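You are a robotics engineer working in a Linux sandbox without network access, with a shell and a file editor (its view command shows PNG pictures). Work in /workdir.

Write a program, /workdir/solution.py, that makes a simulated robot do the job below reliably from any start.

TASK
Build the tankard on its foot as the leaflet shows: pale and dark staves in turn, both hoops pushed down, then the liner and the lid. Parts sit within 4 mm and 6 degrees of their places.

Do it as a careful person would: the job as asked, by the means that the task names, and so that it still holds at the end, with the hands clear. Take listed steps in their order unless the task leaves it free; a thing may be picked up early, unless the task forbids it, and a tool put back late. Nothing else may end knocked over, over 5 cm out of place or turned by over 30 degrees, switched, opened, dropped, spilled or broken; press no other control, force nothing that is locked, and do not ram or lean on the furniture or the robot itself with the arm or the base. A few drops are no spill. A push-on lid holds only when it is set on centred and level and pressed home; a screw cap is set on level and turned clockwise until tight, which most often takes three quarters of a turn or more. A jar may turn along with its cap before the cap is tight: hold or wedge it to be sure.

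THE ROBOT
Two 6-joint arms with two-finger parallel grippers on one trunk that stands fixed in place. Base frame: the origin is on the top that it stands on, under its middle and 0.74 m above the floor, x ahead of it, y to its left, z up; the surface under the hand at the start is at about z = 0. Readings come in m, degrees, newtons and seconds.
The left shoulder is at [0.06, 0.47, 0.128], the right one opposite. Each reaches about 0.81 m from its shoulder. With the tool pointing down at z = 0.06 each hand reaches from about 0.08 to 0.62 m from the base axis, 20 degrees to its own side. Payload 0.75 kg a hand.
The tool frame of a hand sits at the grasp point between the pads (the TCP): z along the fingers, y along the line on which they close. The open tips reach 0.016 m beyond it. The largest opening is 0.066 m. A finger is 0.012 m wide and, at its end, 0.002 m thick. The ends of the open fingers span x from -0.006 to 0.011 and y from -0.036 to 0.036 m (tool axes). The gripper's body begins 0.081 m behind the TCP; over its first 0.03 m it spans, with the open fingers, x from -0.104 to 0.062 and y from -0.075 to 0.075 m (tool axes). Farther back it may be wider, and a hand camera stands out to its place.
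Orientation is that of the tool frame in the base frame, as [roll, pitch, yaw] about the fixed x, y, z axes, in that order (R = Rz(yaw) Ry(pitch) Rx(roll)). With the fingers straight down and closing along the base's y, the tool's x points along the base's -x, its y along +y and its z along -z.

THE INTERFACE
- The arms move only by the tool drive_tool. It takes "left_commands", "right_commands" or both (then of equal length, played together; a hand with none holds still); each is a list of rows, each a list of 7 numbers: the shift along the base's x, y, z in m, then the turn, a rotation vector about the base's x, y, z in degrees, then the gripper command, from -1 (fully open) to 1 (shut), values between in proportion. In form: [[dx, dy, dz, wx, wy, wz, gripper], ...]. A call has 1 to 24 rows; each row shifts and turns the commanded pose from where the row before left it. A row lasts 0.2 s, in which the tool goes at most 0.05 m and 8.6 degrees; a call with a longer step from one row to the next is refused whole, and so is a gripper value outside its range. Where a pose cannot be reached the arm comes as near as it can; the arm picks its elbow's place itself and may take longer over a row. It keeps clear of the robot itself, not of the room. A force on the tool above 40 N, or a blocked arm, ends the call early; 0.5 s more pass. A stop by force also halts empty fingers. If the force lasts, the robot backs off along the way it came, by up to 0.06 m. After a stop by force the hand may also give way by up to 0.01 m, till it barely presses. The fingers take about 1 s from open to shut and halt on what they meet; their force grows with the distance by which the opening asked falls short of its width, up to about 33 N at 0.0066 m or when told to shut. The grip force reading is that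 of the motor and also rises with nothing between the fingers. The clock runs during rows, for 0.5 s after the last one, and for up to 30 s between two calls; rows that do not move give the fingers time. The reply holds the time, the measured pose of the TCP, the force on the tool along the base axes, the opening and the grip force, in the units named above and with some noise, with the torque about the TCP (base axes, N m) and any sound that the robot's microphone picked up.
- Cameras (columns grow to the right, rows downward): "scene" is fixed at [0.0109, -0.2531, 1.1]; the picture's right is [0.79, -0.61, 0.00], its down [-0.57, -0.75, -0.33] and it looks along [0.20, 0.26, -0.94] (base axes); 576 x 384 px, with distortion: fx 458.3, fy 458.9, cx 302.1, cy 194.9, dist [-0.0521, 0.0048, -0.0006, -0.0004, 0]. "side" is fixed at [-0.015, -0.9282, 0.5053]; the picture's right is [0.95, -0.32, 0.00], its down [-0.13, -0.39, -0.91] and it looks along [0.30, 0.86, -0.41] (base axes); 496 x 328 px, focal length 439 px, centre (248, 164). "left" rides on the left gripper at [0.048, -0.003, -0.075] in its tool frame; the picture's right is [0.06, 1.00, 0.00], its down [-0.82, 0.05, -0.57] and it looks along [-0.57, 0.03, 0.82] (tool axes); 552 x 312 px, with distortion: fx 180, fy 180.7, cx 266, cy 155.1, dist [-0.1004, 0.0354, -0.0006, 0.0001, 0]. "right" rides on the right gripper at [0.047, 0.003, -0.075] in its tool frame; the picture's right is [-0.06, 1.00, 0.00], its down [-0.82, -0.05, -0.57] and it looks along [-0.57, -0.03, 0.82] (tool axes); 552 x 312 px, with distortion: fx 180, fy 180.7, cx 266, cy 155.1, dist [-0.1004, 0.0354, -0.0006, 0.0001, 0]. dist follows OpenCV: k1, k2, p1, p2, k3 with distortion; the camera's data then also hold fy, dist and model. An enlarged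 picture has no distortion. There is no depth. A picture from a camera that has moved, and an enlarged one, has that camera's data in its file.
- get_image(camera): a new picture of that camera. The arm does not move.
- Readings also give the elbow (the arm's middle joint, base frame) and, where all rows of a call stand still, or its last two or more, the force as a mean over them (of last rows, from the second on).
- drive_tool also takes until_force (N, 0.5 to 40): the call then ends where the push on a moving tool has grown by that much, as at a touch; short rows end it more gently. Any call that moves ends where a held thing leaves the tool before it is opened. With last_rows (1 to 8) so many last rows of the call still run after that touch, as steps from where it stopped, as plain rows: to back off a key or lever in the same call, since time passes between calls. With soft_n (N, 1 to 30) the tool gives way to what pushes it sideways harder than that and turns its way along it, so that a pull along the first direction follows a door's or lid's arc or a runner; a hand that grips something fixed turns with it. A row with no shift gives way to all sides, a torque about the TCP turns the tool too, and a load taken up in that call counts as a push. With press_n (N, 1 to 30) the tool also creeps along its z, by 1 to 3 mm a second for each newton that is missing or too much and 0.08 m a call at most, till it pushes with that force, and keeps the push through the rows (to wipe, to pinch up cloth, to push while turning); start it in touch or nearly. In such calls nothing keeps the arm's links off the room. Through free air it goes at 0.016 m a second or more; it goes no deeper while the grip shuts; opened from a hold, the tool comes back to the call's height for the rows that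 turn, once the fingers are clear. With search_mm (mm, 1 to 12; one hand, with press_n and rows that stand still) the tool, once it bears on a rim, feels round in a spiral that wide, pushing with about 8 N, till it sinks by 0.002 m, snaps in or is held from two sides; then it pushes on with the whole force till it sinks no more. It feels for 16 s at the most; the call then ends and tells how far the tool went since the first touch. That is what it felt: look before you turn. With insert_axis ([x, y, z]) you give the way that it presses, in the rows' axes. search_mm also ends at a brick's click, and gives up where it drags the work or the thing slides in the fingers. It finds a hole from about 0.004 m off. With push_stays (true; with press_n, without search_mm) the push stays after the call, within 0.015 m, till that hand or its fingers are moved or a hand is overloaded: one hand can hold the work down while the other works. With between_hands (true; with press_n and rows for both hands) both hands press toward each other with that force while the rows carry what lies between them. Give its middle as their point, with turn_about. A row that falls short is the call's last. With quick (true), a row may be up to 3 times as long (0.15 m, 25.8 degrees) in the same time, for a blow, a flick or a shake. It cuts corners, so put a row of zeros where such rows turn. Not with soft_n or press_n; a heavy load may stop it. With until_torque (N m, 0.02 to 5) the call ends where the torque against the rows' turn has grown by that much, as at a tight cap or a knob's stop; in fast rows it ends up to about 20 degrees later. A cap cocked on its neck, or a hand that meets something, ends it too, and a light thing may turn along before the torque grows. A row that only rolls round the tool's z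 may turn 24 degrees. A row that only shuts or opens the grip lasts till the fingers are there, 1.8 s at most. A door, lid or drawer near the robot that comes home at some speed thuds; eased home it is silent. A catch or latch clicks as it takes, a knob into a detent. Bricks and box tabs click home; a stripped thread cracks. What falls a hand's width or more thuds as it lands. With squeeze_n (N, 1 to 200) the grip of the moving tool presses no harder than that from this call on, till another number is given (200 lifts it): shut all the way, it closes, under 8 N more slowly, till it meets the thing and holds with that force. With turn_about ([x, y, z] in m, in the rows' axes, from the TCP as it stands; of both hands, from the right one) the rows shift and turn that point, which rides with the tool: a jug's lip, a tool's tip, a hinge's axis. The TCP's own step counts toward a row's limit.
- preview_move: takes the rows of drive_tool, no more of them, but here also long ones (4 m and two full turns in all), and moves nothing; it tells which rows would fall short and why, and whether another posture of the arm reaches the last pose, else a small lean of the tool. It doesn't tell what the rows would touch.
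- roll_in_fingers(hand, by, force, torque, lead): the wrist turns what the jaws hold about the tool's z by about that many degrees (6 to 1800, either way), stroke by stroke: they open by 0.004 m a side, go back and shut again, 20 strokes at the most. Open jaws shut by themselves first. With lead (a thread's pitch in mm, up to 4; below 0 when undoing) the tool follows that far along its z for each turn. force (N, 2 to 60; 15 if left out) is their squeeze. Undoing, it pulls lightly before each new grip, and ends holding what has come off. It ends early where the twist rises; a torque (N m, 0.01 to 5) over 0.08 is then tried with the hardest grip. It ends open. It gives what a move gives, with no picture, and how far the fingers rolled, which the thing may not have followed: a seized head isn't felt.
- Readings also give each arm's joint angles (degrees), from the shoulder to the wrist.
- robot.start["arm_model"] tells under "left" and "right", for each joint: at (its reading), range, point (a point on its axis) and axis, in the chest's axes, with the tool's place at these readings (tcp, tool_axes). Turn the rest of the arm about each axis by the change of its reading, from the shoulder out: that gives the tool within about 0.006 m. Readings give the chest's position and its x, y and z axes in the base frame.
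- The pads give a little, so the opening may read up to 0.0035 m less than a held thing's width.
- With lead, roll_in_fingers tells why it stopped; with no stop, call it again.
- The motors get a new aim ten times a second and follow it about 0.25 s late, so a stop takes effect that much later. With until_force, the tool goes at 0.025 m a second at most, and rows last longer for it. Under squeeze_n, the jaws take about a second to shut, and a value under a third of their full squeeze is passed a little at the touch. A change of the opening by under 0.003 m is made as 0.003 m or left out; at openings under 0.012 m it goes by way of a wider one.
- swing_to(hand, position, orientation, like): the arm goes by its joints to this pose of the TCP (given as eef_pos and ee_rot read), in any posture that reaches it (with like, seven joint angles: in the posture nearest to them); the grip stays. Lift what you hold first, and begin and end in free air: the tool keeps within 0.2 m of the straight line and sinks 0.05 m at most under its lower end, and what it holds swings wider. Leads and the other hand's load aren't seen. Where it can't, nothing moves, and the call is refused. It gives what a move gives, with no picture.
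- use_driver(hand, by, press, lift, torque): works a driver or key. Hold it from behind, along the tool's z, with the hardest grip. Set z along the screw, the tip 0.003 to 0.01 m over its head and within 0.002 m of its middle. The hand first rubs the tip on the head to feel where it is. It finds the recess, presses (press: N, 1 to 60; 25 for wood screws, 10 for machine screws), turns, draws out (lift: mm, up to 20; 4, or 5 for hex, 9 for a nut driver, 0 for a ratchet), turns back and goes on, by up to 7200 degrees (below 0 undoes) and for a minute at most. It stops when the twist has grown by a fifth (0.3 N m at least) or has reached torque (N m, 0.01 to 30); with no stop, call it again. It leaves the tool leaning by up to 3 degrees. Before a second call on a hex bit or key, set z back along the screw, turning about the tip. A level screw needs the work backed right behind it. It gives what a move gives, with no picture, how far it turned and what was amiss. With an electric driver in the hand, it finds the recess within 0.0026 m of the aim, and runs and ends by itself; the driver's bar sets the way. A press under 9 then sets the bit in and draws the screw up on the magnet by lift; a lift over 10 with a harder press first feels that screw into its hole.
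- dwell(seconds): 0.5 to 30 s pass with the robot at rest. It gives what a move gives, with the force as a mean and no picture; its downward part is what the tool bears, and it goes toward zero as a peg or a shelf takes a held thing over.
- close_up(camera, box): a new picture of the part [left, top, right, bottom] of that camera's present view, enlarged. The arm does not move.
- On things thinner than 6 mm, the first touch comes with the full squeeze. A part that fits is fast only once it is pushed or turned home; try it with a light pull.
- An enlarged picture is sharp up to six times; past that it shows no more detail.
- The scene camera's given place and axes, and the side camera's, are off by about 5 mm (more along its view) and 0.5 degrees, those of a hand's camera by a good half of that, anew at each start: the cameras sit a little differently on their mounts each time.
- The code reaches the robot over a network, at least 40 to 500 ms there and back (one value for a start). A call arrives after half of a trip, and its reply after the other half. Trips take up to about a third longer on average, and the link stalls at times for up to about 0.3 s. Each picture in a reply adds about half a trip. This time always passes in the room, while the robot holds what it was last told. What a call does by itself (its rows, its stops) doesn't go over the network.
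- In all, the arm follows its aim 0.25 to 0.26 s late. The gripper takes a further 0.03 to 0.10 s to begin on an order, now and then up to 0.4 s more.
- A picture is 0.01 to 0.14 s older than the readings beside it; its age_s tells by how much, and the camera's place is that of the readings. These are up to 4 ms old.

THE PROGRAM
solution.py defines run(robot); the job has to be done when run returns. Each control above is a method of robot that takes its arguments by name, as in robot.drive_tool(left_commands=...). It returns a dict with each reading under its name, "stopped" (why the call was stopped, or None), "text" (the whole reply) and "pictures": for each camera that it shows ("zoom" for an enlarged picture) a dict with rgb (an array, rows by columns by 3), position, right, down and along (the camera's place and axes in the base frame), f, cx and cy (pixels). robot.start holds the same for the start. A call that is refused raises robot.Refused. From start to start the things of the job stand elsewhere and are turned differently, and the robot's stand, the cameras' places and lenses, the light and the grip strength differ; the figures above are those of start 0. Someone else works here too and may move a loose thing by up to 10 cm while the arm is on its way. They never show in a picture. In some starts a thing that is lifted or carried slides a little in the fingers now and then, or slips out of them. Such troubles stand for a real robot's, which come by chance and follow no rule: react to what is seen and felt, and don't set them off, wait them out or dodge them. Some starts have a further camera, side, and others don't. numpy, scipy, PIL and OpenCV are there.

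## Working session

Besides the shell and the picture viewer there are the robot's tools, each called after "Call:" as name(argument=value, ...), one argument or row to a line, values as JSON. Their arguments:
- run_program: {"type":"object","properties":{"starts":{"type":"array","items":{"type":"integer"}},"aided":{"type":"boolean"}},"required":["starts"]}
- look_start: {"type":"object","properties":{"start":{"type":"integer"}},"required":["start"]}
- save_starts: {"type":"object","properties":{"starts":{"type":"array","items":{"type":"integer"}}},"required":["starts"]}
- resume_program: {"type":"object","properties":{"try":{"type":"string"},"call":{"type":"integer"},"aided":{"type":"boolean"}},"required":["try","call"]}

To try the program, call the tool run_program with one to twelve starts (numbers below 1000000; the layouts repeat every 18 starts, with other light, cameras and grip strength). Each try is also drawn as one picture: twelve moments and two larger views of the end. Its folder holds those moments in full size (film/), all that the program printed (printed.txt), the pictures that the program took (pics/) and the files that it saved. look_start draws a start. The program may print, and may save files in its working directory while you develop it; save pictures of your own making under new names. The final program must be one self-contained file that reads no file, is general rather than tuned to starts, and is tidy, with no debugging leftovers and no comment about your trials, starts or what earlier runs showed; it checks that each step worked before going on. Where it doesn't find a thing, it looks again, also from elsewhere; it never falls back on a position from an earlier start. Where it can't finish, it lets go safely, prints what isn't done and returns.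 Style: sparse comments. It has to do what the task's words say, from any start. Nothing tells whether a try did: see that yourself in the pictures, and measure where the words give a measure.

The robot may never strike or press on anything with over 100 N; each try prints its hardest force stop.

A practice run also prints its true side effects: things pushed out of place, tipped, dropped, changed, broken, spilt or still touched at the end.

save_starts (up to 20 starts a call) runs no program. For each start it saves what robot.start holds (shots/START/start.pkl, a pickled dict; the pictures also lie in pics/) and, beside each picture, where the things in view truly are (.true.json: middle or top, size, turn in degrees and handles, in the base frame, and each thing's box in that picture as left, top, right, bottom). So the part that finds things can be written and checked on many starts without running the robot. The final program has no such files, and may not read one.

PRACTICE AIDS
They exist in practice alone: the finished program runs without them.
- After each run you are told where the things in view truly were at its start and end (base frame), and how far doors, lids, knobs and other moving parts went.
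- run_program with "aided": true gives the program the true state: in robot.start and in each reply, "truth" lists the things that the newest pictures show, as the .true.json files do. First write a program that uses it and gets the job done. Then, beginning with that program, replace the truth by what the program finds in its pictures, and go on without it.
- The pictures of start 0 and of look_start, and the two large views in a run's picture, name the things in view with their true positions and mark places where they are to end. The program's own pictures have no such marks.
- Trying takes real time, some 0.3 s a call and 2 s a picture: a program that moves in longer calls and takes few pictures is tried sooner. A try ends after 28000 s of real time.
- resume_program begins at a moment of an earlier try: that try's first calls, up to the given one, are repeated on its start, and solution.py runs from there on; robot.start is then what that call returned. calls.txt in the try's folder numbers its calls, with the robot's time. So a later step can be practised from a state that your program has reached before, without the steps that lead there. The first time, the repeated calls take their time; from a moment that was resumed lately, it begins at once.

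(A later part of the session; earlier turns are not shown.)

```bash
cd /workdir && cat fin.py run.txt && sed -n 1,420p solution.py
```

```text
"""final build: src without the dev lines, plus run()"""
import ast,glob,re,collections
lines=''.join(open(f).read() for f in sorted(glob.glob('/workdir/src/*.py'))).split('\n')
dev=re.compile(r"\b(note|keep|tell|versus|save_job)\(|# dev$")
text='\n'.join(l for l in lines if not dev.search(l))+open('/workdir/run.txt').read()
tree=ast.parse(text); open('/workdir/solution.py','w').write(text)
words=collections.Counter(re.findall(r'[A-Za-z_]\w*',text))
defs=set()
for n in ast.walk(tree):
    if isinstance(n,(ast.FunctionDef,ast.ClassDef)): defs.add(n.name)
    elif isinstance(n,ast.Name) and isinstance(n.ctx,ast.Store): defs.add(n.id)
    elif isinstance(n,ast.Attribute) and isinstance(n.ctx,ast.Store): defs.add(n.attr)
print('used once:',sorted(d for d in defs if words[d]==1))
loads={n.attr for n in ast.walk(tree) if isinstance(n,ast.Attribute) and isinstance(n.ctx,ast.Load)}
print('attrs never read:',{n.attr for n in ast.walk(tree) if isinstance(n,ast.Attribute) and isinstance(n.ctx,ast.Store)}-loads)
for f in ast.walk(tree):
    if isinstance(f,ast.FunctionDef):
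        st={n.id for n in ast.walk(f) if isinstance(n,ast.Name) and isinstance(n.ctx,ast.Store)}|{a.arg for a in f.args.args}
        ld={n.id for n in ast.walk(f) if isinstance(n,ast.Name) and isinstance(n.ctx,ast.Load)}
        if st-ld-{'_','self'}: print('unused in',f.name,st-ld-{'_','self'})
import builtins
known=defs|set(dir(builtins))|{a.arg for n in ast.walk(tree) if isinstance(n,ast.arguments) for a in n.args+[x for x in (n.vararg,n.kwarg) if x]+n.kwonlyargs}|{(a.asname or a.name) for n in ast.walk(tree) if isinstance(n,(ast.Import,ast.ImportFrom)) for a in n.names}|{n.name for n in ast.walk(tree) if isinstance(n,ast.ExceptHandler)}
print('undefined:',{n.id for n in ast.walk(tree) if isinstance(n,ast.Name)}-known)
print(text.count('\n'),'lines; longest',max(map(len,text.split('\n'))),'; over 140:',sum(len(l)>140 for l in text.split('\n')))


def run(robot):
    job = Job(robot)
    try:
        job.build()
    except Exception as trouble:
        print(f"Stopped: {trouble}")
    if job.bench:
        job.wind_up()
    print("Not done: " + ", ".join(job.todo) if job.todo else "The tankard is built.")
"""Builds the stave tankard on its foot with two arms.

All planning is done in the frame of the jig (origin on the bench under the
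middle of the foot). The hand cameras measure where each hand truly is by
fitting the jig's edges, and a filter turns that into a calibration of the arm.
"""
import contextlib
import itertools
from types import SimpleNamespace

import cv2
import numpy as np
from scipy.ndimage import gaussian_filter1d
from scipy.spatial import ConvexHull
from scipy.spatial.transform import Rotation

rad = np.radians
deg = np.degrees
norm = np.linalg.norm
UP = np.array([0.0, 0.0, 1.0])
DOWN = np.diag([-1.0, 1.0, -1.0])


class Trouble(Exception):
    """A step did not work."""


class Lost(Trouble):
    """A thing is not where it was thought to be."""


# ---------------------------------------------------------------- geometry

def turn(v):
    return cv2.Rodrigues(np.asarray(v, float))[0]


def turn_of(R):
    v = 0.5 * np.array([R[2, 1] - R[1, 2], R[0, 2] - R[2, 0], R[1, 0] - R[0, 1]])
    s, c = norm(v), 0.5 * (np.trace(R) - 1)
    if c < -0.9:
        return Rotation.from_matrix(R).as_rotvec()
    return v * (np.arctan2(s, c) / s if s > 1e-9 else 1.0)


def rx(a):
    c, s = np.cos(a), np.sin(a)
    return np.array([[1, 0, 0], [0, c, -s], [0, s, c]])


def ry(a):
    c, s = np.cos(a), np.sin(a)
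    return np.array([[c, 0, s], [0, 1, 0], [-s, 0, c]])


def rz(a):
    c, s = np.cos(a), np.sin(a)
    return np.array([[c, -s, 0], [s, c, 0], [0, 0, 1]])


def pose(p=(0, 0, 0), R=np.eye(3)):
    T = np.eye(4)
    T[:3, :3], T[:3, 3] = R, p
    return T


def inv(T):
    return pose(-T[:3, :3].T @ T[:3, 3], T[:3, :3].T)


def apply(T, P):
    return np.asarray(P, float) @ T[:3, :3].T + T[:3, 3]


def twist(x):
    return pose(x[:3], turn(x[3:]))


def twist_of(T):
    return np.r_[T[:3, 3], turn_of(T[:3, :3])]


def moved(T, d):
    return pose(T[:3, 3] + d, T[:3, :3])


def raised(T, dz):
    return moved(T, UP * dz)


def unit(v):
    v = np.asarray(v, float)
    return v / (norm(v, axis=-1, keepdims=True) + 1e-12)


def wrap(a):
    return (a + np.pi) % (2 * np.pi) - np.pi


def polar(r, a, z=0.0):
    return np.array([r * np.cos(a), r * np.sin(a), z])


def lean(T):
    return np.arccos(np.clip(T[2, 2], -1, 1))


def heading(T):
    return np.arctan2(T[1, 0], T[0, 0])


# ------------------------------------------------------------------ vision

BENCH_COLOUR = np.array([1.29, 1, 0.805], np.float32)


def white_balance(rgb):
    """Gains that undo a strong colour cast, from a picture that has the bench in its upper third."""
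    bench = rgb[:len(rgb) // 3].reshape(-1, 3)
    bench = bench[(bench.max(1) < 250) & (bench.min(1) > 20)]
    cast = np.log(np.median(bench / bench[:, 1:2], 0) / BENCH_COLOUR) if len(bench) else np.zeros(3, np.float32)
    return np.exp(-cast * np.clip(np.abs(cast).max() / 0.1 - 1.2, 0, 1))


class View:
    """One picture with its lens. Points are given in the camera's frame."""

    def __init__(self, picture, gains=1):
        self.rgb = raw = np.asarray(picture["rgb"]).astype(np.float32)
        if np.any(gains != 1):
            glare = (raw * gains / BENCH_COLOUR).max(-1, keepdims=True) * BENCH_COLOUR
            self.rgb = np.where(raw > 245, glare, raw * gains).clip(0, 255)
        self.f = np.array([picture["f"], picture.get("fy", picture["f"])], float)
        self.c = np.array([picture["cx"], picture["cy"]], float) - 0.5
        self.dist = np.asarray(picture.get("dist", np.zeros(5)), float)
        self.size = np.array(self.rgb.shape[1::-1])
        u, _, v = np.linalg.svd(np.array([picture[k] for k in ("right", "down", "along")]).T)
        self.told = pose(picture["position"], u @ v)

    def pixels(self, X):
        xy = X[..., :2] / np.maximum(X[..., 2:], 1e-3)
        if self.dist.any():
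            xy = np.clip(xy, -3, 3)
            x, y = xy[..., 0], xy[..., 1]
            k1, k2, p1, p2 = self.dist[:4]
            r = x * x + y * y
            k = 1 + k1 * r + k2 * r * r
            xy = np.stack([x * k + 2 * p1 * x * y + p2 * (r + 2 * x * x),
                           y * k + p1 * (r + 2 * y * y) + 2 * p2 * x * y], -1)
        return xy * self.f + self.c

    def shows(self, X, border=3):
        uv = self.pixels(X)
        return (X[..., 2] > 0.02) & np.all((uv > border) & (uv < self.size - 1 - border), -1)

    def colours(self, uv, image=None):
        uv = np.clip(uv, -5, 5000).astype(np.float32)
        flat = uv.reshape(-1, uv.shape[-2], 2)
        out = cv2.remap(self.rgb if image is None else image, flat[..., 0], flat[..., 1],
                        cv2.INTER_LINEAR, borderMode=cv2.BORDER_REPLICATE)
        return out.reshape(uv.shape[:-1] + out.shape[2:])


def greenness(rgb):
    return (rgb[..., 1] - rgb[..., 0]) / (rgb[..., 1] + rgb[..., 0] + 20)


# What changes across an edge, from its inner side to its outer side.
ANY, GREEN_INSIDE, GREEN_OUTSIDE, DARK_INSIDE, DARK_OUTSIDE = range(5)
CONTRAST = np.array([[0, 0, 0], [1, -1, 0], [-1, 1, 0], [1, 0, 0], [-1, 0, 0]], np.float32)


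def line(a, b, n, kind=ANY):
    """Edge samples, as rows of point, direction and kind; the inside lies to the left."""
    a, b = np.asarray(a, float), np.asarray(b, float)
    s = (np.arange(n)[:, None] + 0.5) / n
    return np.c_[a + s * (b - a), np.tile(unit(b - a), (n, 1)), np.full(n, kind)]


def circle(r, z, n, kind=ANY):
    a = np.arange(n) * 2 * np.pi / n
    c, s = np.cos(a), np.sin(a)
    return np.c_[r * c, r * s, np.full(n, z), -s, c, np.zeros(n), np.full(n, kind)]


def placed(T, edges):
    return np.c_[apply(T, edges[:, :3]), edges[:, 3:6] @ T[:3, :3].T, edges[:, 6]]


def solid(T, corners):
    """The convex hull of some points of a thing at T, as a test of which points it hides from an eye."""
    planes = np.unique(ConvexHull(corners).equations.round(7), axis=0) @ inv(T)

    def hides(P, eye):
        rate = (P - eye) @ planes[:, :3].T
        t = -(planes[:, :3] @ eye + planes[:, 3]) / np.where(np.abs(rate) < 1e-9, 1e-9, rate)
        return np.where(rate < 0, t, 0).max(1).clip(0) < np.where(rate < 0, 1, t).min(1).clip(None, 1)
    return hides


def unhidden(edges, eye, solids, T=np.eye(4)):
    """Those edges of a thing at T that lie behind none of the solids."""
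    for hides in solids:
        edges = edges[~hides(apply(T, edges[:, :3]), apply(T, eye))]
    return edges


def find_edges(view, T, edges, reach):
    """Looks across each model edge for the nearest strong one in the picture."""
    X = apply(T, edges[:, :3])
    uv = view.pixels(X)
    along = unit(view.pixels(X + 1e-4 * edges[:, 3:6] @ T[:3, :3].T) - uv)
    across = np.c_[-along[:, 1], along[:, 0]]
    s = np.arange(-reach - 3, reach + 3.01, 0.5)
    spots = uv[:, None] + s[:, None] * across[:, None]
    strip = sum(view.colours(spots + o * along[:, None]) for o in (-1, 0, 1)) / 3
    slope = 2 * gaussian_filter1d(strip, 1.5, axis=1, order=1)
    kind = edges[:, 6].astype(int)
    power = np.where((kind == ANY)[:, None], norm(slope, axis=2) / 1.5, (slope * CONTRAST[kind][:, None]).sum(2))
    peak = np.zeros_like(power)
    peak[:, 6:-6] = power[:, 6:-6] * (power[:, 6:-6] >= np.maximum(power[:, 5:-7], power[:, 7:-5]))
    green = greenness(strip) > 0.025
    peak *= np.where((kind == GREEN_INSIDE)[:, None], np.roll(green, 5, 1), True)
    peak *= np.where((kind == GREEN_OUTSIDE)[:, None], np.roll(green, -5, 1), True)
    k = (np.sqrt(np.maximum(peak, 0)) * np.exp(-0.5 * (s / reach) ** 2)).argmax(1).clip(1, len(s) - 2)
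    i = np.arange(len(k))
    a, b, c = power[i, k - 1], power[i, k], power[i, k + 1]
    offset = s[k] + 0.25 * np.clip((a - c) / np.minimum(a - 2 * b + c, -1e-6), -1, 1)
    return uv + offset[:, None] * across, across, peak[i, k] > 3.0


class Fit:
    """Pose T of a thing in the camera's frame, fitted to its edges.

    model(eye) gives the edges that can be seen from eye. spread is the prior's
    covariance in the thing's own frame.
    """

    def __init__(self, views, model, T, spread, reaches, start=None):
        prior = np.linalg.inv(spread)
        x = np.zeros(6) if start is None else twist_of(inv(T) @ start)
        self.T, self.cov = T @ twist(x), np.linalg.inv(prior)
        self.count, self.share, self.info, self.x = 0, 0.0, np.zeros((6, 6)), x
        for reach in reaches:
            edges = model(inv(self.T)[:3, 3])
            found, total = [], 0
            for view in views:
                seen = edges[view.shows(apply(self.T, edges[:, :3]))]
                if len(seen):
                    uv, across, ok = find_edges(view, self.T, seen, reach)
                    found.append((view, seen[ok, :3], uv[ok], across[ok]))
                    total += len(seen)
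            if not sum(len(f[1]) for f in found):
                self.count, self.share = 0, 0.0
                return

            def misses(y):
                M = T @ twist(y)
                return np.concatenate([((v.pixels(apply(M, P)) - uv) * n).sum(1) for v, P, uv, n in found])

            for scale in np.maximum(0.35, reach * np.array([0.4, 0.25, 0.15, 0.12])):
                r = misses(x)
                J = np.stack([(misses(x + d) - r) / 1e-5 for d in np.eye(6) * 1e-5], 1)
                w = 1 / (1 + (r / scale / 2) ** 2) ** 2 / (1.5 * scale) ** 2
                self.info = J.T @ (J * w[:, None])
                x = x - np.linalg.solve(self.info + prior, J.T @ (w * r) + prior @ x)
            self.T, self.cov = T @ twist(x), np.linalg.inv(self.info + prior)
            self.count = int((np.abs(misses(x)) < 0.8).sum())
            self.share = self.count / total
        self.x = x


def spread_of(shifts, turns, frame=np.eye(4)):
    """Covariance of a pose from deviations in m and degrees, given in a frame that is fixed to the thing."""
    A = np.kron(np.eye(2), frame[:3, :3])
    A[:3, 3:] = np.cross(frame[:3, 3], frame[:3, :3].T).T
    return A @ np.diag(np.r_[np.broadcast_to(shifts, 3), rad(np.broadcast_to(turns, 3))] ** 2) @ A.T


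def twists(X):
    M = np.tile(np.eye(4), (len(X), 1, 1))
    M[:, :3, :3], M[:, :3, 3] = Rotation.from_rotvec(X[:, 3:]).as_matrix(), X[:, :3]
    return M


def contrast(views, edges, poses, gap):
    """For each pose, how strongly the pictures change across the edges."""
    total = 0
    for view in views:
        turned = poses[:, :3, :3].transpose(0, 2, 1)
        X = edges[:, :3] @ turned + poses[:, None, :3, 3]
        uv = view.pixels(X)
        across = unit(view.pixels(X + 1e-4 * edges[:, 3:6] @ turned) - uv)[..., ::-1] * [-gap, gap]
        step = view.colours(uv + across) - view.colours(uv - across)
        kind = edges[:, 6].astype(int)
        power = np.where(kind == ANY, norm(step, axis=2) / 1.5, (step * CONTRAST[kind]).sum(2))
        total = total + (np.tanh(power / 35) * view.shows(X)).mean(1)
    return total


def roam(score, spread, rng, draws=700):
    """Ever better guesses at the step with the highest score, drawn from ever less of the spread."""
    X = np.zeros((1, 6))
    for k in range(4):
        X = X[rng.integers(len(X), size=draws)] + 0.45 ** k * rng.multivariate_normal(np.zeros(6), spread, draws)
        X = X[np.argsort(-score(twists(X), k))[:25]]
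        yield k, twist(X[0])


def search(views, model, T, spread):
    """A Fit that looks all over the prior, from coarse to fine."""
    rng, prior = np.random.default_rng(0), np.linalg.inv(spread)
    edges, fits = model(inv(T)[:3, 3])[::2], [Fit(views, model, T, spread, (6, 4, 2.5, 2))]
    if len(edges) < 8:
        return fits[0]
    uv = [views[0].pixels(apply(T @ M, edges[:, :3])) for M in twists(rng.multivariate_normal(np.zeros(6), spread, 40))]
    blur = np.median(norm(uv - np.mean(uv, 0), axis=2))
    reaches = [r for r in (20, 13, 8) if r < 1.2 * blur] + [5, 3, 2]
    fits.append(Fit(views, model, T, spread, reaches))
    for _ in range(3):
        for k, step in roam(lambda steps, k: contrast(views, edges, T @ steps, max(2, 0.4 * blur * 0.55 ** k)), spread, rng):
            fits.append(Fit(views, model, T, spread, reaches[min(k, len(reaches) - 3):], T @ step))
        best = max(fits, key=lambda f: f.count - 0.5 * f.x @ prior @ f.x)
        if not 0.2 < best.share < 0.72:
            break
    return best


def fuse(fits, spread):
    """One step from the prior pose that suits fits from several cameras, none of them trusted too far."""
    prior = np.linalg.inv(spread)
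    info, pull = prior, np.zeros(6)
    for fit in fits:
        depth = np.r_[0.03 * inv(fit.T)[:3, 3], 0, 0, 0]
        soften = np.linalg.inv(9 * np.eye(6) + fit.info @ (fit.doubt + np.outer(depth, depth)))
        info, pull = info + soften @ fit.info, pull + soften @ (fit.info + prior) @ fit.x
    return twist(np.linalg.solve(info, pull))


# ----------------------------------------------------------------- the jig

PLATE_HALF, PLATE_TOP = 0.0698, 0.008
RACK_X, RACK_Y, RACK_HALF, RACK_TOP = 0.005, 0.145, (0.1448, 0.0179), 0.0197
FOOT_RADIUS, RIM_RADIUS, RIM_TOP = 0.0562, 0.0482, 0.0233
BOSS_RADIUS, BOSS_TOP = 0.0345, 0.0241
STAND, STAND_RADIUS, STAND_TOP = np.array([-0.035, -0.262, 0]), 0.0493, 0.07


def block_outline(middle, half, top, eye, pitch):
    corners = np.array([[-1, -1], [1, -1], [1, 1], [-1, 1]]) * half + middle
    out = []
    for a, b in zip(corners, np.roll(corners, -1, 0)):
        faces_eye = (b - a)[1] * (eye[0] - a[0]) - (b - a)[0] * (eye[1] - a[1]) > 0
        z = 0.0012 if faces_eye else top
        out.append(line([*a, z], [*b, z], round(norm(b - a) / pitch), GREEN_INSIDE))
    return np.vstack(out)


def foot_edges(eye):
    rim = circle(FOOT_RADIUS, RIM_TOP, 60, GREEN_OUTSIDE)
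    side = line([BOSS_RADIUS, -0.007, BOSS_TOP], [BOSS_RADIUS, 0.007, BOSS_TOP], 4, DARK_OUTSIDE)
    return np.vstack([rim[(rim[:, :2] * (eye[:2] - rim[:, :2])).sum(1) < -0.0003], circle(RIM_RADIUS, RIM_TOP, 48, DARK_INSIDE)]
                     + [placed(pose(R=rz(rad(30 * k))), side) for k in range(12)])


def jig_edges(eye):
    racks = [block_outline([RACK_X, y], RACK_HALF, RACK_TOP, eye, 0.005) for y in (RACK_Y, -RACK_Y)]
    return np.vstack([block_outline([0, 0], PLATE_HALF, PLATE_TOP, eye, 0.005), foot_edges(eye), *racks])


def jig_patches(margin):
    """Points on the jig's green tops, and points on what is not green beside them."""
    x, y = [g.ravel() for g in np.mgrid[-0.2:0.201:0.008, -0.2:0.201:0.008]]
    rack = np.maximum(np.abs(x - RACK_X) - RACK_HALF[0], np.abs(np.abs(y) - RACK_Y) - RACK_HALF[1])
    plate = np.maximum(np.maximum(np.abs(x), np.abs(y)) - PLATE_HALF, FOOT_RADIUS - np.hypot(x, y))
    gap = np.minimum(rack, plate)
    P = np.c_[x, y, np.where(rack < plate, RACK_TOP, PLATE_TOP)]
    return P[gap < -0.001], P[(gap > 0.005) & (gap < margin)]


def jig_scores(view, poses):
    """How well the green in the picture matches the jig at each of these poses in the camera's frame."""
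    green = cv2.GaussianBlur(np.clip(greenness(view.rgb) / 0.05, 0, 1), (0, 0), 1.5)
    inside, outside = jig_patches(0.02)
    P = np.vstack([inside, outside])
    weight = np.r_[np.full(len(inside), 1 / len(inside)), np.full(len(outside), -1 / len(outside))]
    out = []
    for chunk in np.array_split(np.array(poses), len(poses) // 200 + 1):
        X = P @ chunk[:, :3, :3].transpose(0, 2, 1) + chunk[:, None, :3, 3]
        out.append((view.colours(view.pixels(X), green) * view.shows(X, 0)) @ weight)
    return np.concatenate(out)


def find_jig(view):
    """The jig's x, y and heading in the base frame from a picture, and how well it matched."""
    to_camera = inv(view.told)
    best = np.array([0.33, 0.0, 0.0])
    for span, step in (((0.2, 0.2, 0.2), (0.016, 0.016, 0.1)), ((0.016, 0.016, 0.06), (0.004, 0.004, 0.02))):
        grid = best + np.array(list(itertools.product(*[np.arange(-a, a + 1e-6, d) for a, d in zip(span, step)])))
        scores = jig_scores(view, [to_camera @ pose([x, y, 0], rz(a)) for x, y, a in grid])
        best = grid[scores.argmax()]
    return best, scores.max()


# The fingertips' outline in the tool's frame.
TIP_Z, TIP_X, OPEN = 0.016, 0.0035, 0.066
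TIPS, NIB = np.array([TIP_X, 0, TIP_Z]), np.array([-0.0014, 0, TIP_Z])


def finger_edges(eye):
    near, far, w = 0.0085, -0.0014, OPEN / 2
    one = np.vstack([line([far, w, TIP_Z], [near, w, TIP_Z], 8, DARK_INSIDE),
                     line([far - 0.0037, w, -0.006], [far - 0.0003, w, 0.014], 10, DARK_INSIDE),
                     line([near, w + 0.0032, 0.015], [near, w + 0.0185, 0.002], 10, DARK_INSIDE)])
    return np.vstack([one * [1, 1, 1, -1, -1, -1, 1], one * [1, -1, 1, 1, -1, 1, 1]])


def finger_corners(width, side, length=0.097):
    s = np.array([0, length]).repeat(4)
    x, back = np.tile([-1, 1], 4), np.tile([0, 0, 1, 1], 2)
```

```bash
cd /workdir && sed -n 420,830p solution.py
```

```text
    x, back = np.tile([-1, 1], 4), np.tile([0, 0, 1, 1], 2)
    return np.c_[TIP_X + x * (0.005 + 0.28 * s), side * (width / 2 + 0.02 * s + back * (0.002 + 0.33 * s)), TIP_Z - s]


def between(corners, pairs, n):
    return np.vstack([np.linspace(corners[a], corners[b], n) for a, b in pairs])


def hand_points(width):
    """Points on the outside of the hand, in the tool's frame."""
    fingers = [between(finger_corners(width, s), [(k, k + 4) for k in range(4)], 7) for s in (1, -1)]
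    body = [[x, y, -0.081] for x in np.linspace(-0.104, 0.062, 7) for y in np.linspace(-0.075, 0.075, 6)]
    camera = [[x, y, z] for x, z in ((0.036, -0.066), (0.07, -0.058), (0.085, -0.08)) for y in (-0.025, 0, 0.025)]
    wrist = [polar(0.055, a, -0.2) for a in np.arange(6) * np.pi / 3]
    return np.vstack(fingers + [body, camera, wrist])


# --------------------------------------------------------------- the parts

SLOT_RADIUS, GROOVE_FLOOR, RACK_STAVE = 0.0348, 0.008, (0.138, 0.004)
STAVE_LENGTH, TOP_TAPER = 0.125, 0.0006
# A stave's frame lies under the middle of its flat inner face, with x outward.
# Its three sections: thickness, from, to.
STAVE_SECTIONS = ((0.013, 0.002, 0.036), (0.011, 0.036, 0.096), (0.009, 0.096, 0.119))


def stave_point(thickness, angle, z):
    return polar(SLOT_RADIUS + thickness, angle, z) - [SLOT_RADIUS, 0, 0]


STAVE_CORE = np.array([stave_point(t, a, z) for a in (-0.25, 0.25) for t, z in
                       ((0.0015, 0), (0.012, 0), (0.0085, 0.118), (0.006, 0.1247), (0.002, 0.1247))])


def rack_place(side, k):
    return pose([RACK_X + (k - 2.5) * 0.045, side * RACK_STAVE[0], RACK_STAVE[1]], rz(side * np.pi / 2))


def slot_place(angle):
    return pose(polar(SLOT_RADIUS, rad(angle), GROOVE_FLOOR), rz(rad(angle)))


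def stave_edges(eye):
    half, top, out = rad(15), STAVE_LENGTH, []
    sight = eye[:2] + [SLOT_RADIUS, 0]
    facing = np.arctan2(sight[1], sight[0])
    for s in (1, -1):
        def across(inner, outer, z, n):
            return line(stave_point(inner, s * half, z), stave_point(outer, s * half, z), n)

        def upright(thickness, angle, low, high):
            return line(stave_point(thickness, angle, low + 0.002), stave_point(thickness, angle, high - 0.001),
                        int((high - low) / 0.004))

        side = np.sin(s * facing - half) > 0
        if side or eye[0] < 0:
            out.append(upright(0.0012, s * half, 0.002, 0.119))
        for thickness, low, high in STAVE_SECTIONS:
            graze = np.arccos(min(1, (SLOT_RADIUS + thickness) / norm(sight)))
            if side or abs(wrap(s * half - facing)) < graze:
                out.append(upright(thickness, s * half, low, high))
            elif abs(wrap(facing + s * graze)) < half:
                out.append(upright(thickness, facing + s * graze, low, high))
        if side:
            out += [across(0.0025, 0.012, 0.002, 12), across(0.0116, 0.0124, 0.036, 4), across(0.0095, 0.01, 0.096, 4)]
        out.append(across(0.0025, 0.0058, top, 8) - [0, s * TOP_TAPER, 0, 0, 0, 0, 0])
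    rim = [stave_point(0.0064, a, top) for a in np.linspace(-0.22, 0.22, 5)]
    out += [line(a, b, 2) for a, b in zip(rim, rim[1:])] + [line([0.0006, -0.008, top], [0.0006, 0.008, top], 8)]
    return np.vstack(out)


class Profile:
    """A counterclockwise outline in mm in the x-z plane, turned about z or, given a half width, drawn out along y."""
    CELL, LOW = 0.0005, np.array([-0.1, -0.1])

    def __init__(self, outline, kind, half=None):
        self.corners, self.kind, self.half = np.array(outline) / 1000, kind, half
        self.sides = np.roll(self.corners, -1, 0) - self.corners
        self.normals = unit(self.sides[:, ::-1] * [1, -1])
        self.raster = np.zeros((500, 500), np.uint8)
        cv2.fillPoly(self.raster, [np.round((self.corners - self.LOW) / self.CELL).astype(np.int32)], 1)
        self.raster = cv2.erode(self.raster, np.ones((3, 3), np.uint8))
        rows = []
        for (x, z), (dx, dz), before, after in zip(self.corners, self.sides, np.roll(self.normals, 1, 0), self.normals):
            convex = before[0] * after[1] > before[1] * after[0]
            before, after = np.insert(before, 1, 0), np.insert(after, 1, 0)
            if half:
                n = int(np.hypot(dx, dz) / 0.002)
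                rows += [np.r_[e, after, 0, s, 0] for s in (1, -1)
                         for e in line([x, s * half, z], [x + dx, s * half, z + dz], n, kind)]
                rows += [np.r_[e, before, after] for e in line([x, -half, z], [x, half, z], 6 * convex, kind)]
            elif convex and x > 0:
                turns = [rz(a) for a in np.linspace(0, 2 * np.pi, int(x / 0.0005), endpoint=False)]
                rows += [np.r_[R @ [x, 0, z], R[:, 1], kind, R @ before, R @ after] for R in turns]
        self.rows = np.array(rows)

    def holds(self, P):
        x = P[..., 0] if self.half else np.hypot(P[..., 0], P[..., 1])
        i, j = (np.round((v + 0.1) / self.CELL).astype(int).clip(0, 499) for v in (P[..., 2], x))
        return (self.raster[i, j] > 0) & (np.abs(P[..., 1]) < (self.half or 1) - self.CELL)

    def outline(self, eye):
        """The edges at which the surface turns away from the eye, with the body to their left."""
        first, second, sight = self.rows[:, 7:10], self.rows[:, 10:], eye - self.rows[:, :3]
        turning = (first * sight).sum(1) * (second * sight).sum(1) < 0
        edges, outward = [self.rows[turning, :7]], [(first + second)[turning]]
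        for (r, z), (dr, dz) in zip(self.corners, self.sides):
            graze = (r + dr / dz * (eye[2] - z)) / norm(eye[:2]) if dz > 0.003 and not self.half else 1
            for a in np.arctan2(eye[1], eye[0]) + np.array([1, -1]) * np.arccos(graze) if abs(graze) < 1 else ():
                edges.append(line(polar(r, a, z), polar(r + dr, a, z + dz), int(dz / 0.003), self.kind))
                outward.append(np.tile(polar(dz, a, -dr), (len(edges[-1]), 1)))
        edges = np.vstack(edges)
        edges[:, 3:6] *= np.sign((np.cross(edges[:, 3:6], eye - edges[:, :3]) * np.vstack(outward)).sum(1))[:, None]
        return edges


class Shape:
    def __init__(self, *profiles, creases=np.zeros((0, 7))):
        self.profiles, self.creases = profiles, creases
        points = np.vstack([p.rows[:, :3] for p in profiles])
        self.points = points[np.unique(np.round(points / 0.012), axis=0, return_index=True)[1]]
        self.middle, self.top = (points.min(0) + points.max(0)) / 2, UP * points[:, 2].max()
        self.size = norm(points - self.middle, axis=1).max()

    def hides(self, P, eye):
        way = unit(eye - P)
        nearest = ((self.middle - P) * way).sum(1, keepdims=True)
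        near = norm(P + nearest * way - self.middle, axis=1) < self.size
        reach = (nearest[near] + np.arange(-self.size, self.size, 0.002)).clip(0.003)
        out = np.zeros(len(P), bool)
        out[near] = np.any([p.holds(P[near, None] + way[near, None] * reach[..., None]).any(1) for p in self.profiles], 0)
        return out

    def solid(self, T):
        return lambda P, eye: self.hides(apply(inv(T), P), apply(inv(T), eye))

    def edges(self, eye):
        edges = np.vstack([p.outline(eye) for p in self.profiles] + [self.creases])
        return edges[~self.hides(edges[:, :3], eye)]


def band(inner, outer):
    return Profile([(inner, 0.2), (inner + 0.4, -0.2), (outer - 0.4, -0.2), (outer, 0.2), (outer, 15.8), (outer - 0.4, 16.2),
                    (inner + 0.4, 16.2), (inner, 15.8)], ANY)


PLAIN = Shape(band(47.2, 49.3))
HANDLED = Shape(band(45.2, 47.3),
                Profile([(47, 3.1), (70.7, 3.1), (76.2, -2.4), (76.2, -36.2), (70.6, -41.8), (53.4, -41.8), (53.4, -53.7),
                         (76.2, -53.7), (89, -40.9), (89, 3.5), (78, 14.5), (47, 14.5)], ANY, 0.0077))
LINER = Shape(Profile([(0, 0), (31, 0), (34, 8), (34, 126), (33, 127), (32, 127), (31, 126), (31, 4), (0, 4)], ANY),
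              creases=circle(0.031, 0.1262, 60))
LID = Shape(Profile([(0, 0), (27, 0), (29.5, 8), (39, 8), (39, 14), (8.6, 14), (8.6, 25), (12, 28), (12, 40), (9, 43), (0, 43)], ANY))
STAVE = SimpleNamespace(edges=stave_edges, solid=lambda T: solid(T, STAVE_CORE),
                        points=between(STAVE_CORE, [(0, 4), (1, 2), (5, 9), (6, 7)], 8))


# ----------------------------------------------------- spotting loose parts

BRASS, WALNUT, STEEL, GLOSS = range(4)


def tints(rgb):
    """How much each pixel looks like brass, dark wood, steel in the shade and steel in the light."""
    r, g, b = np.moveaxis(np.log(cv2.GaussianBlur(rgb, (0, 0), 0.6) + 12), -1, 0)
    warm = (r - g > 0.1) & (g - b > 0.1)
    yellow = 2 * g - r - b
    yellow = yellow - (np.median(yellow[warm]) if warm.any() else 0)
    steel = (0.3 - (r - b)) / 0.25 * (r < np.log(240)) * (r - g > -0.08)
    gloss = (0.14 - (g - b)) / 0.1 * (r > np.log(130)) * (r - g > -0.08)
    brass = (yellow - cv2.medianBlur(yellow, 5).clip(None, 0)) * (cv2.erode(r - g, np.ones((5, 5))) > -0.02)
    brass = cv2.dilate(brass, np.ones((2, 2)))
    walnut = (-yellow - 0.03) / 0.15 * (r - g > 0.15)
    return np.dstack([(brass - 0.05) / 0.22, walnut, steel, gloss]).clip(0, 1).astype(np.float32)


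def patch(tint, inside, *beside):
    """Points that should show a tint, and groups of points beside them that should not."""
    return tint, [np.asarray(points)[:, :3] for points in (inside, *beside)]


def quarters(r, z):
    return np.split(circle(r, z, 16), 4)


def ring_patch(r):
    return patch(BRASS, np.vstack([circle(r, z, 24) for z in (0.004, 0.012)]), circle(0.015, 0.008, 8), *quarters(r + 0.022, 0.008))


def disc_patch(tint, r, z):
    return patch(tint, np.vstack([circle(r * k, z, 12) for k in (0.45, 0.85)]), *quarters(r + 0.014, z))


def flank_patch(tint, r, length):
    """A cylinder that lies with its -x side up."""
    along, across = np.linspace(0.012, length - 0.012, 6), np.linspace(-0.6 * r, 0.6 * r, 4)
    return patch(tint, [polar(r, rad(a), z) for a in (135, 165, 195, 225) for z in along],
                 *[[(0, y, z) for z in along] for y in (-r - 0.016, r + 0.016)],
                 *[[(-r / 2, y, z) for y in across] for z in (-0.02, length + 0.02)])


def spot(view, camera, clear, free, looks):
    """The likeliest poses of a part at rest, the best first.

    Each of its looks is (poses in which it may rest, patches). clear tells which points of the camera's frame
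    are not hidden, free where on the bench a part may lie.
    """
    image, cell, rim = tints(view.rgb), 0.004, 35
    x, y = np.mgrid[-0.55:0.42:cell, -0.68:0.68:cell]
    layers = {}

    def layer(k):
        if k not in layers:
            X = apply(inv(camera), np.dstack([x, y, np.full(x.shape, k * cell)]))
            shown = (view.shows(X, 0) & clear(X))[..., None].astype(np.float32)
            layers[k] = np.moveaxis(view.colours(view.pixels(X), image) * shown, -1, 0).copy()
        return layers[k]

    def mean(points, channel):
        return sum(layer(k)[channel, rim + i:i - rim, rim + j:j - rim] for i, j, k in np.round(points / cell).astype(int)) / len(points)

    def score(T, tint, groups):
        inside, *beside = [apply(T, points) for points in groups]
        return (mean(inside, tint) - np.max([mean(points, tint) for points in beside], 0)).clip(0)

    places, out = np.dstack([x, y, 0 * x])[rim:-rim, rim:-rim], []
    for rests, patches in looks:
        scores = np.array([np.prod([score(T, *p) for p in patches], 0) for T in rests]) ** (1 / len(patches))
        best = scores.max(0) * (norm(places - STAND, axis=2) < 0.012 if rests[0][2, 3] > 0.055 else free(places))
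        for _ in range(3):
            i, j = np.unravel_index(best.argmax(), best.shape)
            out.append((best[i, j], moved(rests[scores[:, i, j].argmax()], places[i, j])))
            best[max(0, i - 10):i + 10, max(0, j - 10):j + 10] = 0
    return [T for score, T in sorted(out, key=lambda found: -found[0])[:4] if score > 0.12]


# ------------------------------------------------- how the parts are handled

def pinch(middle, depth, azimuth, tilt):
    """The tool with its shut tips some depth past a point. Its camera is on the side of azimuth, and it leans that way."""
    R = rz(rad(azimuth + 180)) @ DOWN @ ry(-rad(tilt))
    return pose(middle + depth * R[:, 2] - R @ TIPS, R)


def way_out(T):
    return unit(UP - T[:3, 2])


def clear_of(T):
    return moved(T, way_out(T) * 0.036)


def wall_grasps(radius, top, bite, most, places=(0,)):
    return [(tilt, pinch(polar(radius, rad(a), top), bite / np.cos(rad(tilt)), a + azimuth, tilt))
            for a in places for azimuth in (90, -90) for tilt in range(0, most + 1, 5)]


def headings(step, T=np.eye(4)):
    return [pose(R=rz(rad(a))) @ T for a in range(0, 360, step)]


MOST_OFF, MOST_TILT = 0.004, rad(6)
STAVE_TOP = GROOVE_FLOOR + STAVE_LENGTH
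LINER_TOP = BOSS_TOP + 0.127
HANDLE_BAR = np.array([[56, 0, 9], [66, 0, 9], [76, 0, 6], [82, 0, -4], [82, 0, -18], [82, 0, -32], [74, 0, -46], [62, 0, -48]]) / 1000
HANDLE_CORNER, HANDLE_LYING = np.array([0.08, 0, 0]), pose(UP * 0.0222, ry(rad(-28)))
HANDLE_PATCHES = [ring_patch(0.0458), patch(WALNUT, HANDLE_BAR, np.vstack([HANDLE_BAR + [0, y, 0] for y in (-0.03, 0.03)]))]
ROUND, AS_IS = headings(15), [np.eye(4)]

# The liner is wider than the fingers open. Lying, it is gripped just above its widest line.
LINER_LYING, END_OVER_END = pose([-0.0635, 0, 0.034], ry(np.pi / 2)), pose(UP * 0.127, rx(np.pi))
LYING_LOOKS = [(headings(10, LINER_LYING)[:18], [flank_patch(GLOSS, 0.034, 0.127)])]
BARREL = np.vstack([circle(0.045, z, 12)[:, :3] for z in np.linspace(0, 0.127, 5)])
FLANK_GRASPS = [(abs(tilt - 35), inv(LINER_LYING) @ pinch([-0.002, 0, 0.043 + 0.005 * abs(np.sin(rad(tilt)))], 0, 90 - 90 * side, tilt * side))
                for tilt in (-30, -15, 0, 15, 25, 35, 45) for side in (1, -1)]

# For each part: how it looks and may lie, its grasps with their costs, the turns that leave it the same,
# the opening before a grasp and the width in it, its place, at which height and how far it has to enter,
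# how far it is pressed past its place, and the radius and height at which it can be pushed.
PARTS = {
    "plain hoop": SimpleNamespace(
        shape=PLAIN, side=1, looks=[(AS_IS, [ring_patch(0.0478)])],
        grasps=wall_grasps(0.0478, 0.016, 0.0095, 30), same=ROUND, opening=0.028, width=0.003,
        home=pose(UP * (GROOVE_FLOOR + 0.036)), mouth=STAVE_TOP, depth=0.0015, rim=(0.0468, 0.016)),
    "handle hoop": SimpleNamespace(
        shape=HANDLED, side=-1,
        looks=[(headings(10, T), HANDLE_PATCHES) for T in (HANDLE_LYING, pose(UP * 0.016, rx(np.pi)), pose(UP * 0.061))],
        grasps=[(abs(tilt - 15), pinch([0.08, 0, 0.003], 0.009, 0, tilt)) for tilt in range(5, 56, 5)],
        same=AS_IS, opening=0.04, width=0.0155,
        home=pose(UP * (GROOVE_FLOOR + 0.096), rz(rad(-90))), mouth=STAVE_TOP, depth=0.004, press=0.0, rim=(0.0455, 0.016)),
    "liner": SimpleNamespace(
        shape=LINER, side=1, looks=[(AS_IS, [disc_patch(STEEL, 0.033, 0.127)])],
        grasps=wall_grasps(0.0325, 0.127, 0.0125, 45), same=ROUND, opening=0.026, width=0.003,
        home=pose(UP * BOSS_TOP), mouth=STAVE_TOP, depth=0.005, press=0.004, rim=(0.029, 0.127)),
    "lid": SimpleNamespace(
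        shape=LID, side=-1, looks=[(AS_IS, [disc_patch(WALNUT, 0.039, 0.012)])],
        grasps=[(tilt, pinch([0, 0, 0.034], 0.009, 0, tilt)) for tilt in range(0, 36, 5)], same=ROUND, opening=0.05, width=0.023,
        home=pose(UP * (LINER_TOP - 0.008)), mouth=LINER_TOP, depth=0.003, press=0.003, rim=(0.028, 0.014)),
}


# ---------------------------------------------------------------- the arms

JOINTS = [0, 1, 3, 4, 5, 6]
ROW_SHIFT, ROW_TURN = 0.04, rad(8)
SHOULDER = np.eye(6)[1]
RUN_UP = rad([0.35, 0.5, 0.9, 0.8, 0.9, 0.6])
DROOP = rad([0, 0.87, 0.38, 0, 0, 0])


class Arm:
    """One arm: its kinematics, its calibration against the jig and its moves."""

    def __init__(self, robot, side):
        self.robot, self.side, self.sign = robot, side, 1 if side == "left" else -1
        # The shape in the fingers, its pose in the tool's frame as this hand's camera and as both cameras
        # see it, where it was taken from and the opening at which it was gripped.
        self.load, self.sits, self.held, self.source, self.gripped = None, None, None, None, 0.0
        model = robot.start["arm_model"][side]
        point = np.array(model["point"]) + robot.start["chest position"]
        self.shoulder = point[1]
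        self.upper, self.fore = norm(point[3] - point[1]), norm(point[5] - point[3])
        self.hand = norm(np.array(model["tcp"]) + robot.start["chest position"] - point[5])
        self.crook = np.arccos((point[3] - point[1])[2] / self.upper) * np.sign(model["at"][1] + 11) - rad(model["at"][1])
        sense = np.sign(model["axis"][0][2])
        self.sense = np.array([sense, 1, 1, sense, 1, sense])
        self.limits = np.sort(rad(np.array(model["range"])[JOINTS]) * self.sense[:, None], 1)
        self.read(robot.start)
        self.lens = View(robot.start["pictures"][side])
        self.mount, self.gains = inv(self.told) @ self.lens.told, white_balance(self.lens.rgb)
        self.way = np.zeros(6)
        # How far the command must lead each joint for it to move up, or down.
        self.lead = rad([[0.16, -0.2, -0.03, 0.17, 0.22, 0.18], [-0.16, -2.2, -0.94, -0.15, -0.28, -0.18]])
        self.command, self.grip = self.forward(self.q - DROOP), -1.0
        # Calibration: joint offsets, sag, the camera's seat and the base's place.
        self.jig = np.eye(4)
        self.state = np.zeros(21)
        self.cov = np.diag(np.r_[rad([2, 2, 2.5, 3, 3, 3]), rad([0.3, 0.5, 1.0]), [0.003] * 3, rad([0.4] * 3),
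                                 [0.015, 0.015, 0.003], rad([0.4, 0.4, 1.5])] ** 2)
        self.fixed_at = None

    # -- kinematics

    def frames(self, q):
        base = rz(q[0])
        elbow = self.shoulder + base @ ry(q[1] + self.crook)[:, 2] * self.upper
        R = base @ ry(q[1] + q[2])
        wrist = elbow + R[:, 2] * self.fore
        R = R @ rz(q[3]) @ ry(q[4]) @ rz(q[5])
        return elbow, wrist, pose(wrist + R[:, 2] * self.hand, R)

    def forward(self, q):
        return self.frames(q)[2]

    def stretch(self, T):
        return norm(T[:3, 3] - T[:3, 2] * self.hand - self.shoulder)

    def inverse(self, T):
        w = T[:3, 3] - T[:3, 2] * self.hand - self.shoulder
        d, a, b = norm(w), self.upper, self.fore
        bend = np.arccos(np.clip((d * d - a * a - b * b) / (2 * a * b), -1, 1))
        upper = np.arctan2(np.hypot(w[0], w[1]), w[2]) - np.arctan2(b * np.sin(bend), a + b * np.cos(bend))
        base = np.arctan2(w[1], w[0])
        R = (rz(base) @ ry(upper + bend)).T @ T[:3, :3]
        return np.array([base, upper - self.crook, bend + self.crook, np.arctan2(R[1, 2], R[0, 2]),
                         np.arccos(np.clip(R[2, 2], -1, 1)), np.arctan2(R[2, 1], -R[2, 0])])

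    def refined(self, q, T, trust):
        """Joint readings that agree better with the reading T of the tool."""
        back, weight = inv(self.forward(q)), np.array([25, 25, 25, 1, 1, 1])
        J = np.stack([weight * twist_of(back @ self.forward(q + d)) / 1e-5 for d in np.eye(6) * 1e-5], 1)
        return q + np.linalg.solve(J.T @ J + trust * np.eye(6), J.T @ (weight * twist_of(back @ T)))

    def offsets(self, q, state):
        fore = q[1] + q[2]
        wrist = np.sin(fore) * np.cos(q[4]) + np.cos(fore) * np.sin(q[4]) * np.cos(q[3])
        return state[:6] + [0, state[6] * (np.sin(q[1] + self.crook) + 0.6 * np.sin(fore)),
                            state[7] * np.sin(fore), 0, state[8] * wrist, 0]

    def tool_at(self, q, state=None):
        state = self.state if state is None else state
        return twist(state[15:]) @ inv(self.jig) @ self.forward(q + self.offsets(q, state))

    def seat(self, state=None):
        return self.mount @ twist((self.state if state is None else state)[9:15])

    def tool(self):
        return self.tool_at(self.q)

    def camera(self):
        return self.tool() @ self.seat()

    def joints_for(self, T):
        """The readings at which the tool truly is at T, and how much room is left to the limits."""
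        own = self.jig @ inv(twist(self.state[15:])) @ T
        q = self.inverse(own)
        q = q - self.offsets(q - self.state[:6], self.state)
        span = self.upper + self.fore
        spare = min(span - 0.002 - self.stretch(own), span - 0.002 - self.stretch(self.forward(q)),
                    0.15 * (np.minimum(q - self.limits[:, 0], self.limits[:, 1] - q).min() - rad(2)),
                    0.15 * (q[4] - rad(12)), 0.15 * (q[2] - self.crook - rad(6)))
        return q, spare

    def joints_near(self, T):
        """The readings for T or, if that is just out of reach, for a pose a little nearer to the shoulder."""
        inward = unit(apply(inv(self.jig), self.shoulder) - apply(T, -UP * self.hand))
        for shift in np.arange(0, 0.01, 0.001):
            q, spare = self.joints_for(moved(T, inward * shift))
            if spare > -0.004:
                return q
        raise Trouble(f"the {self.side} arm cannot reach")
```

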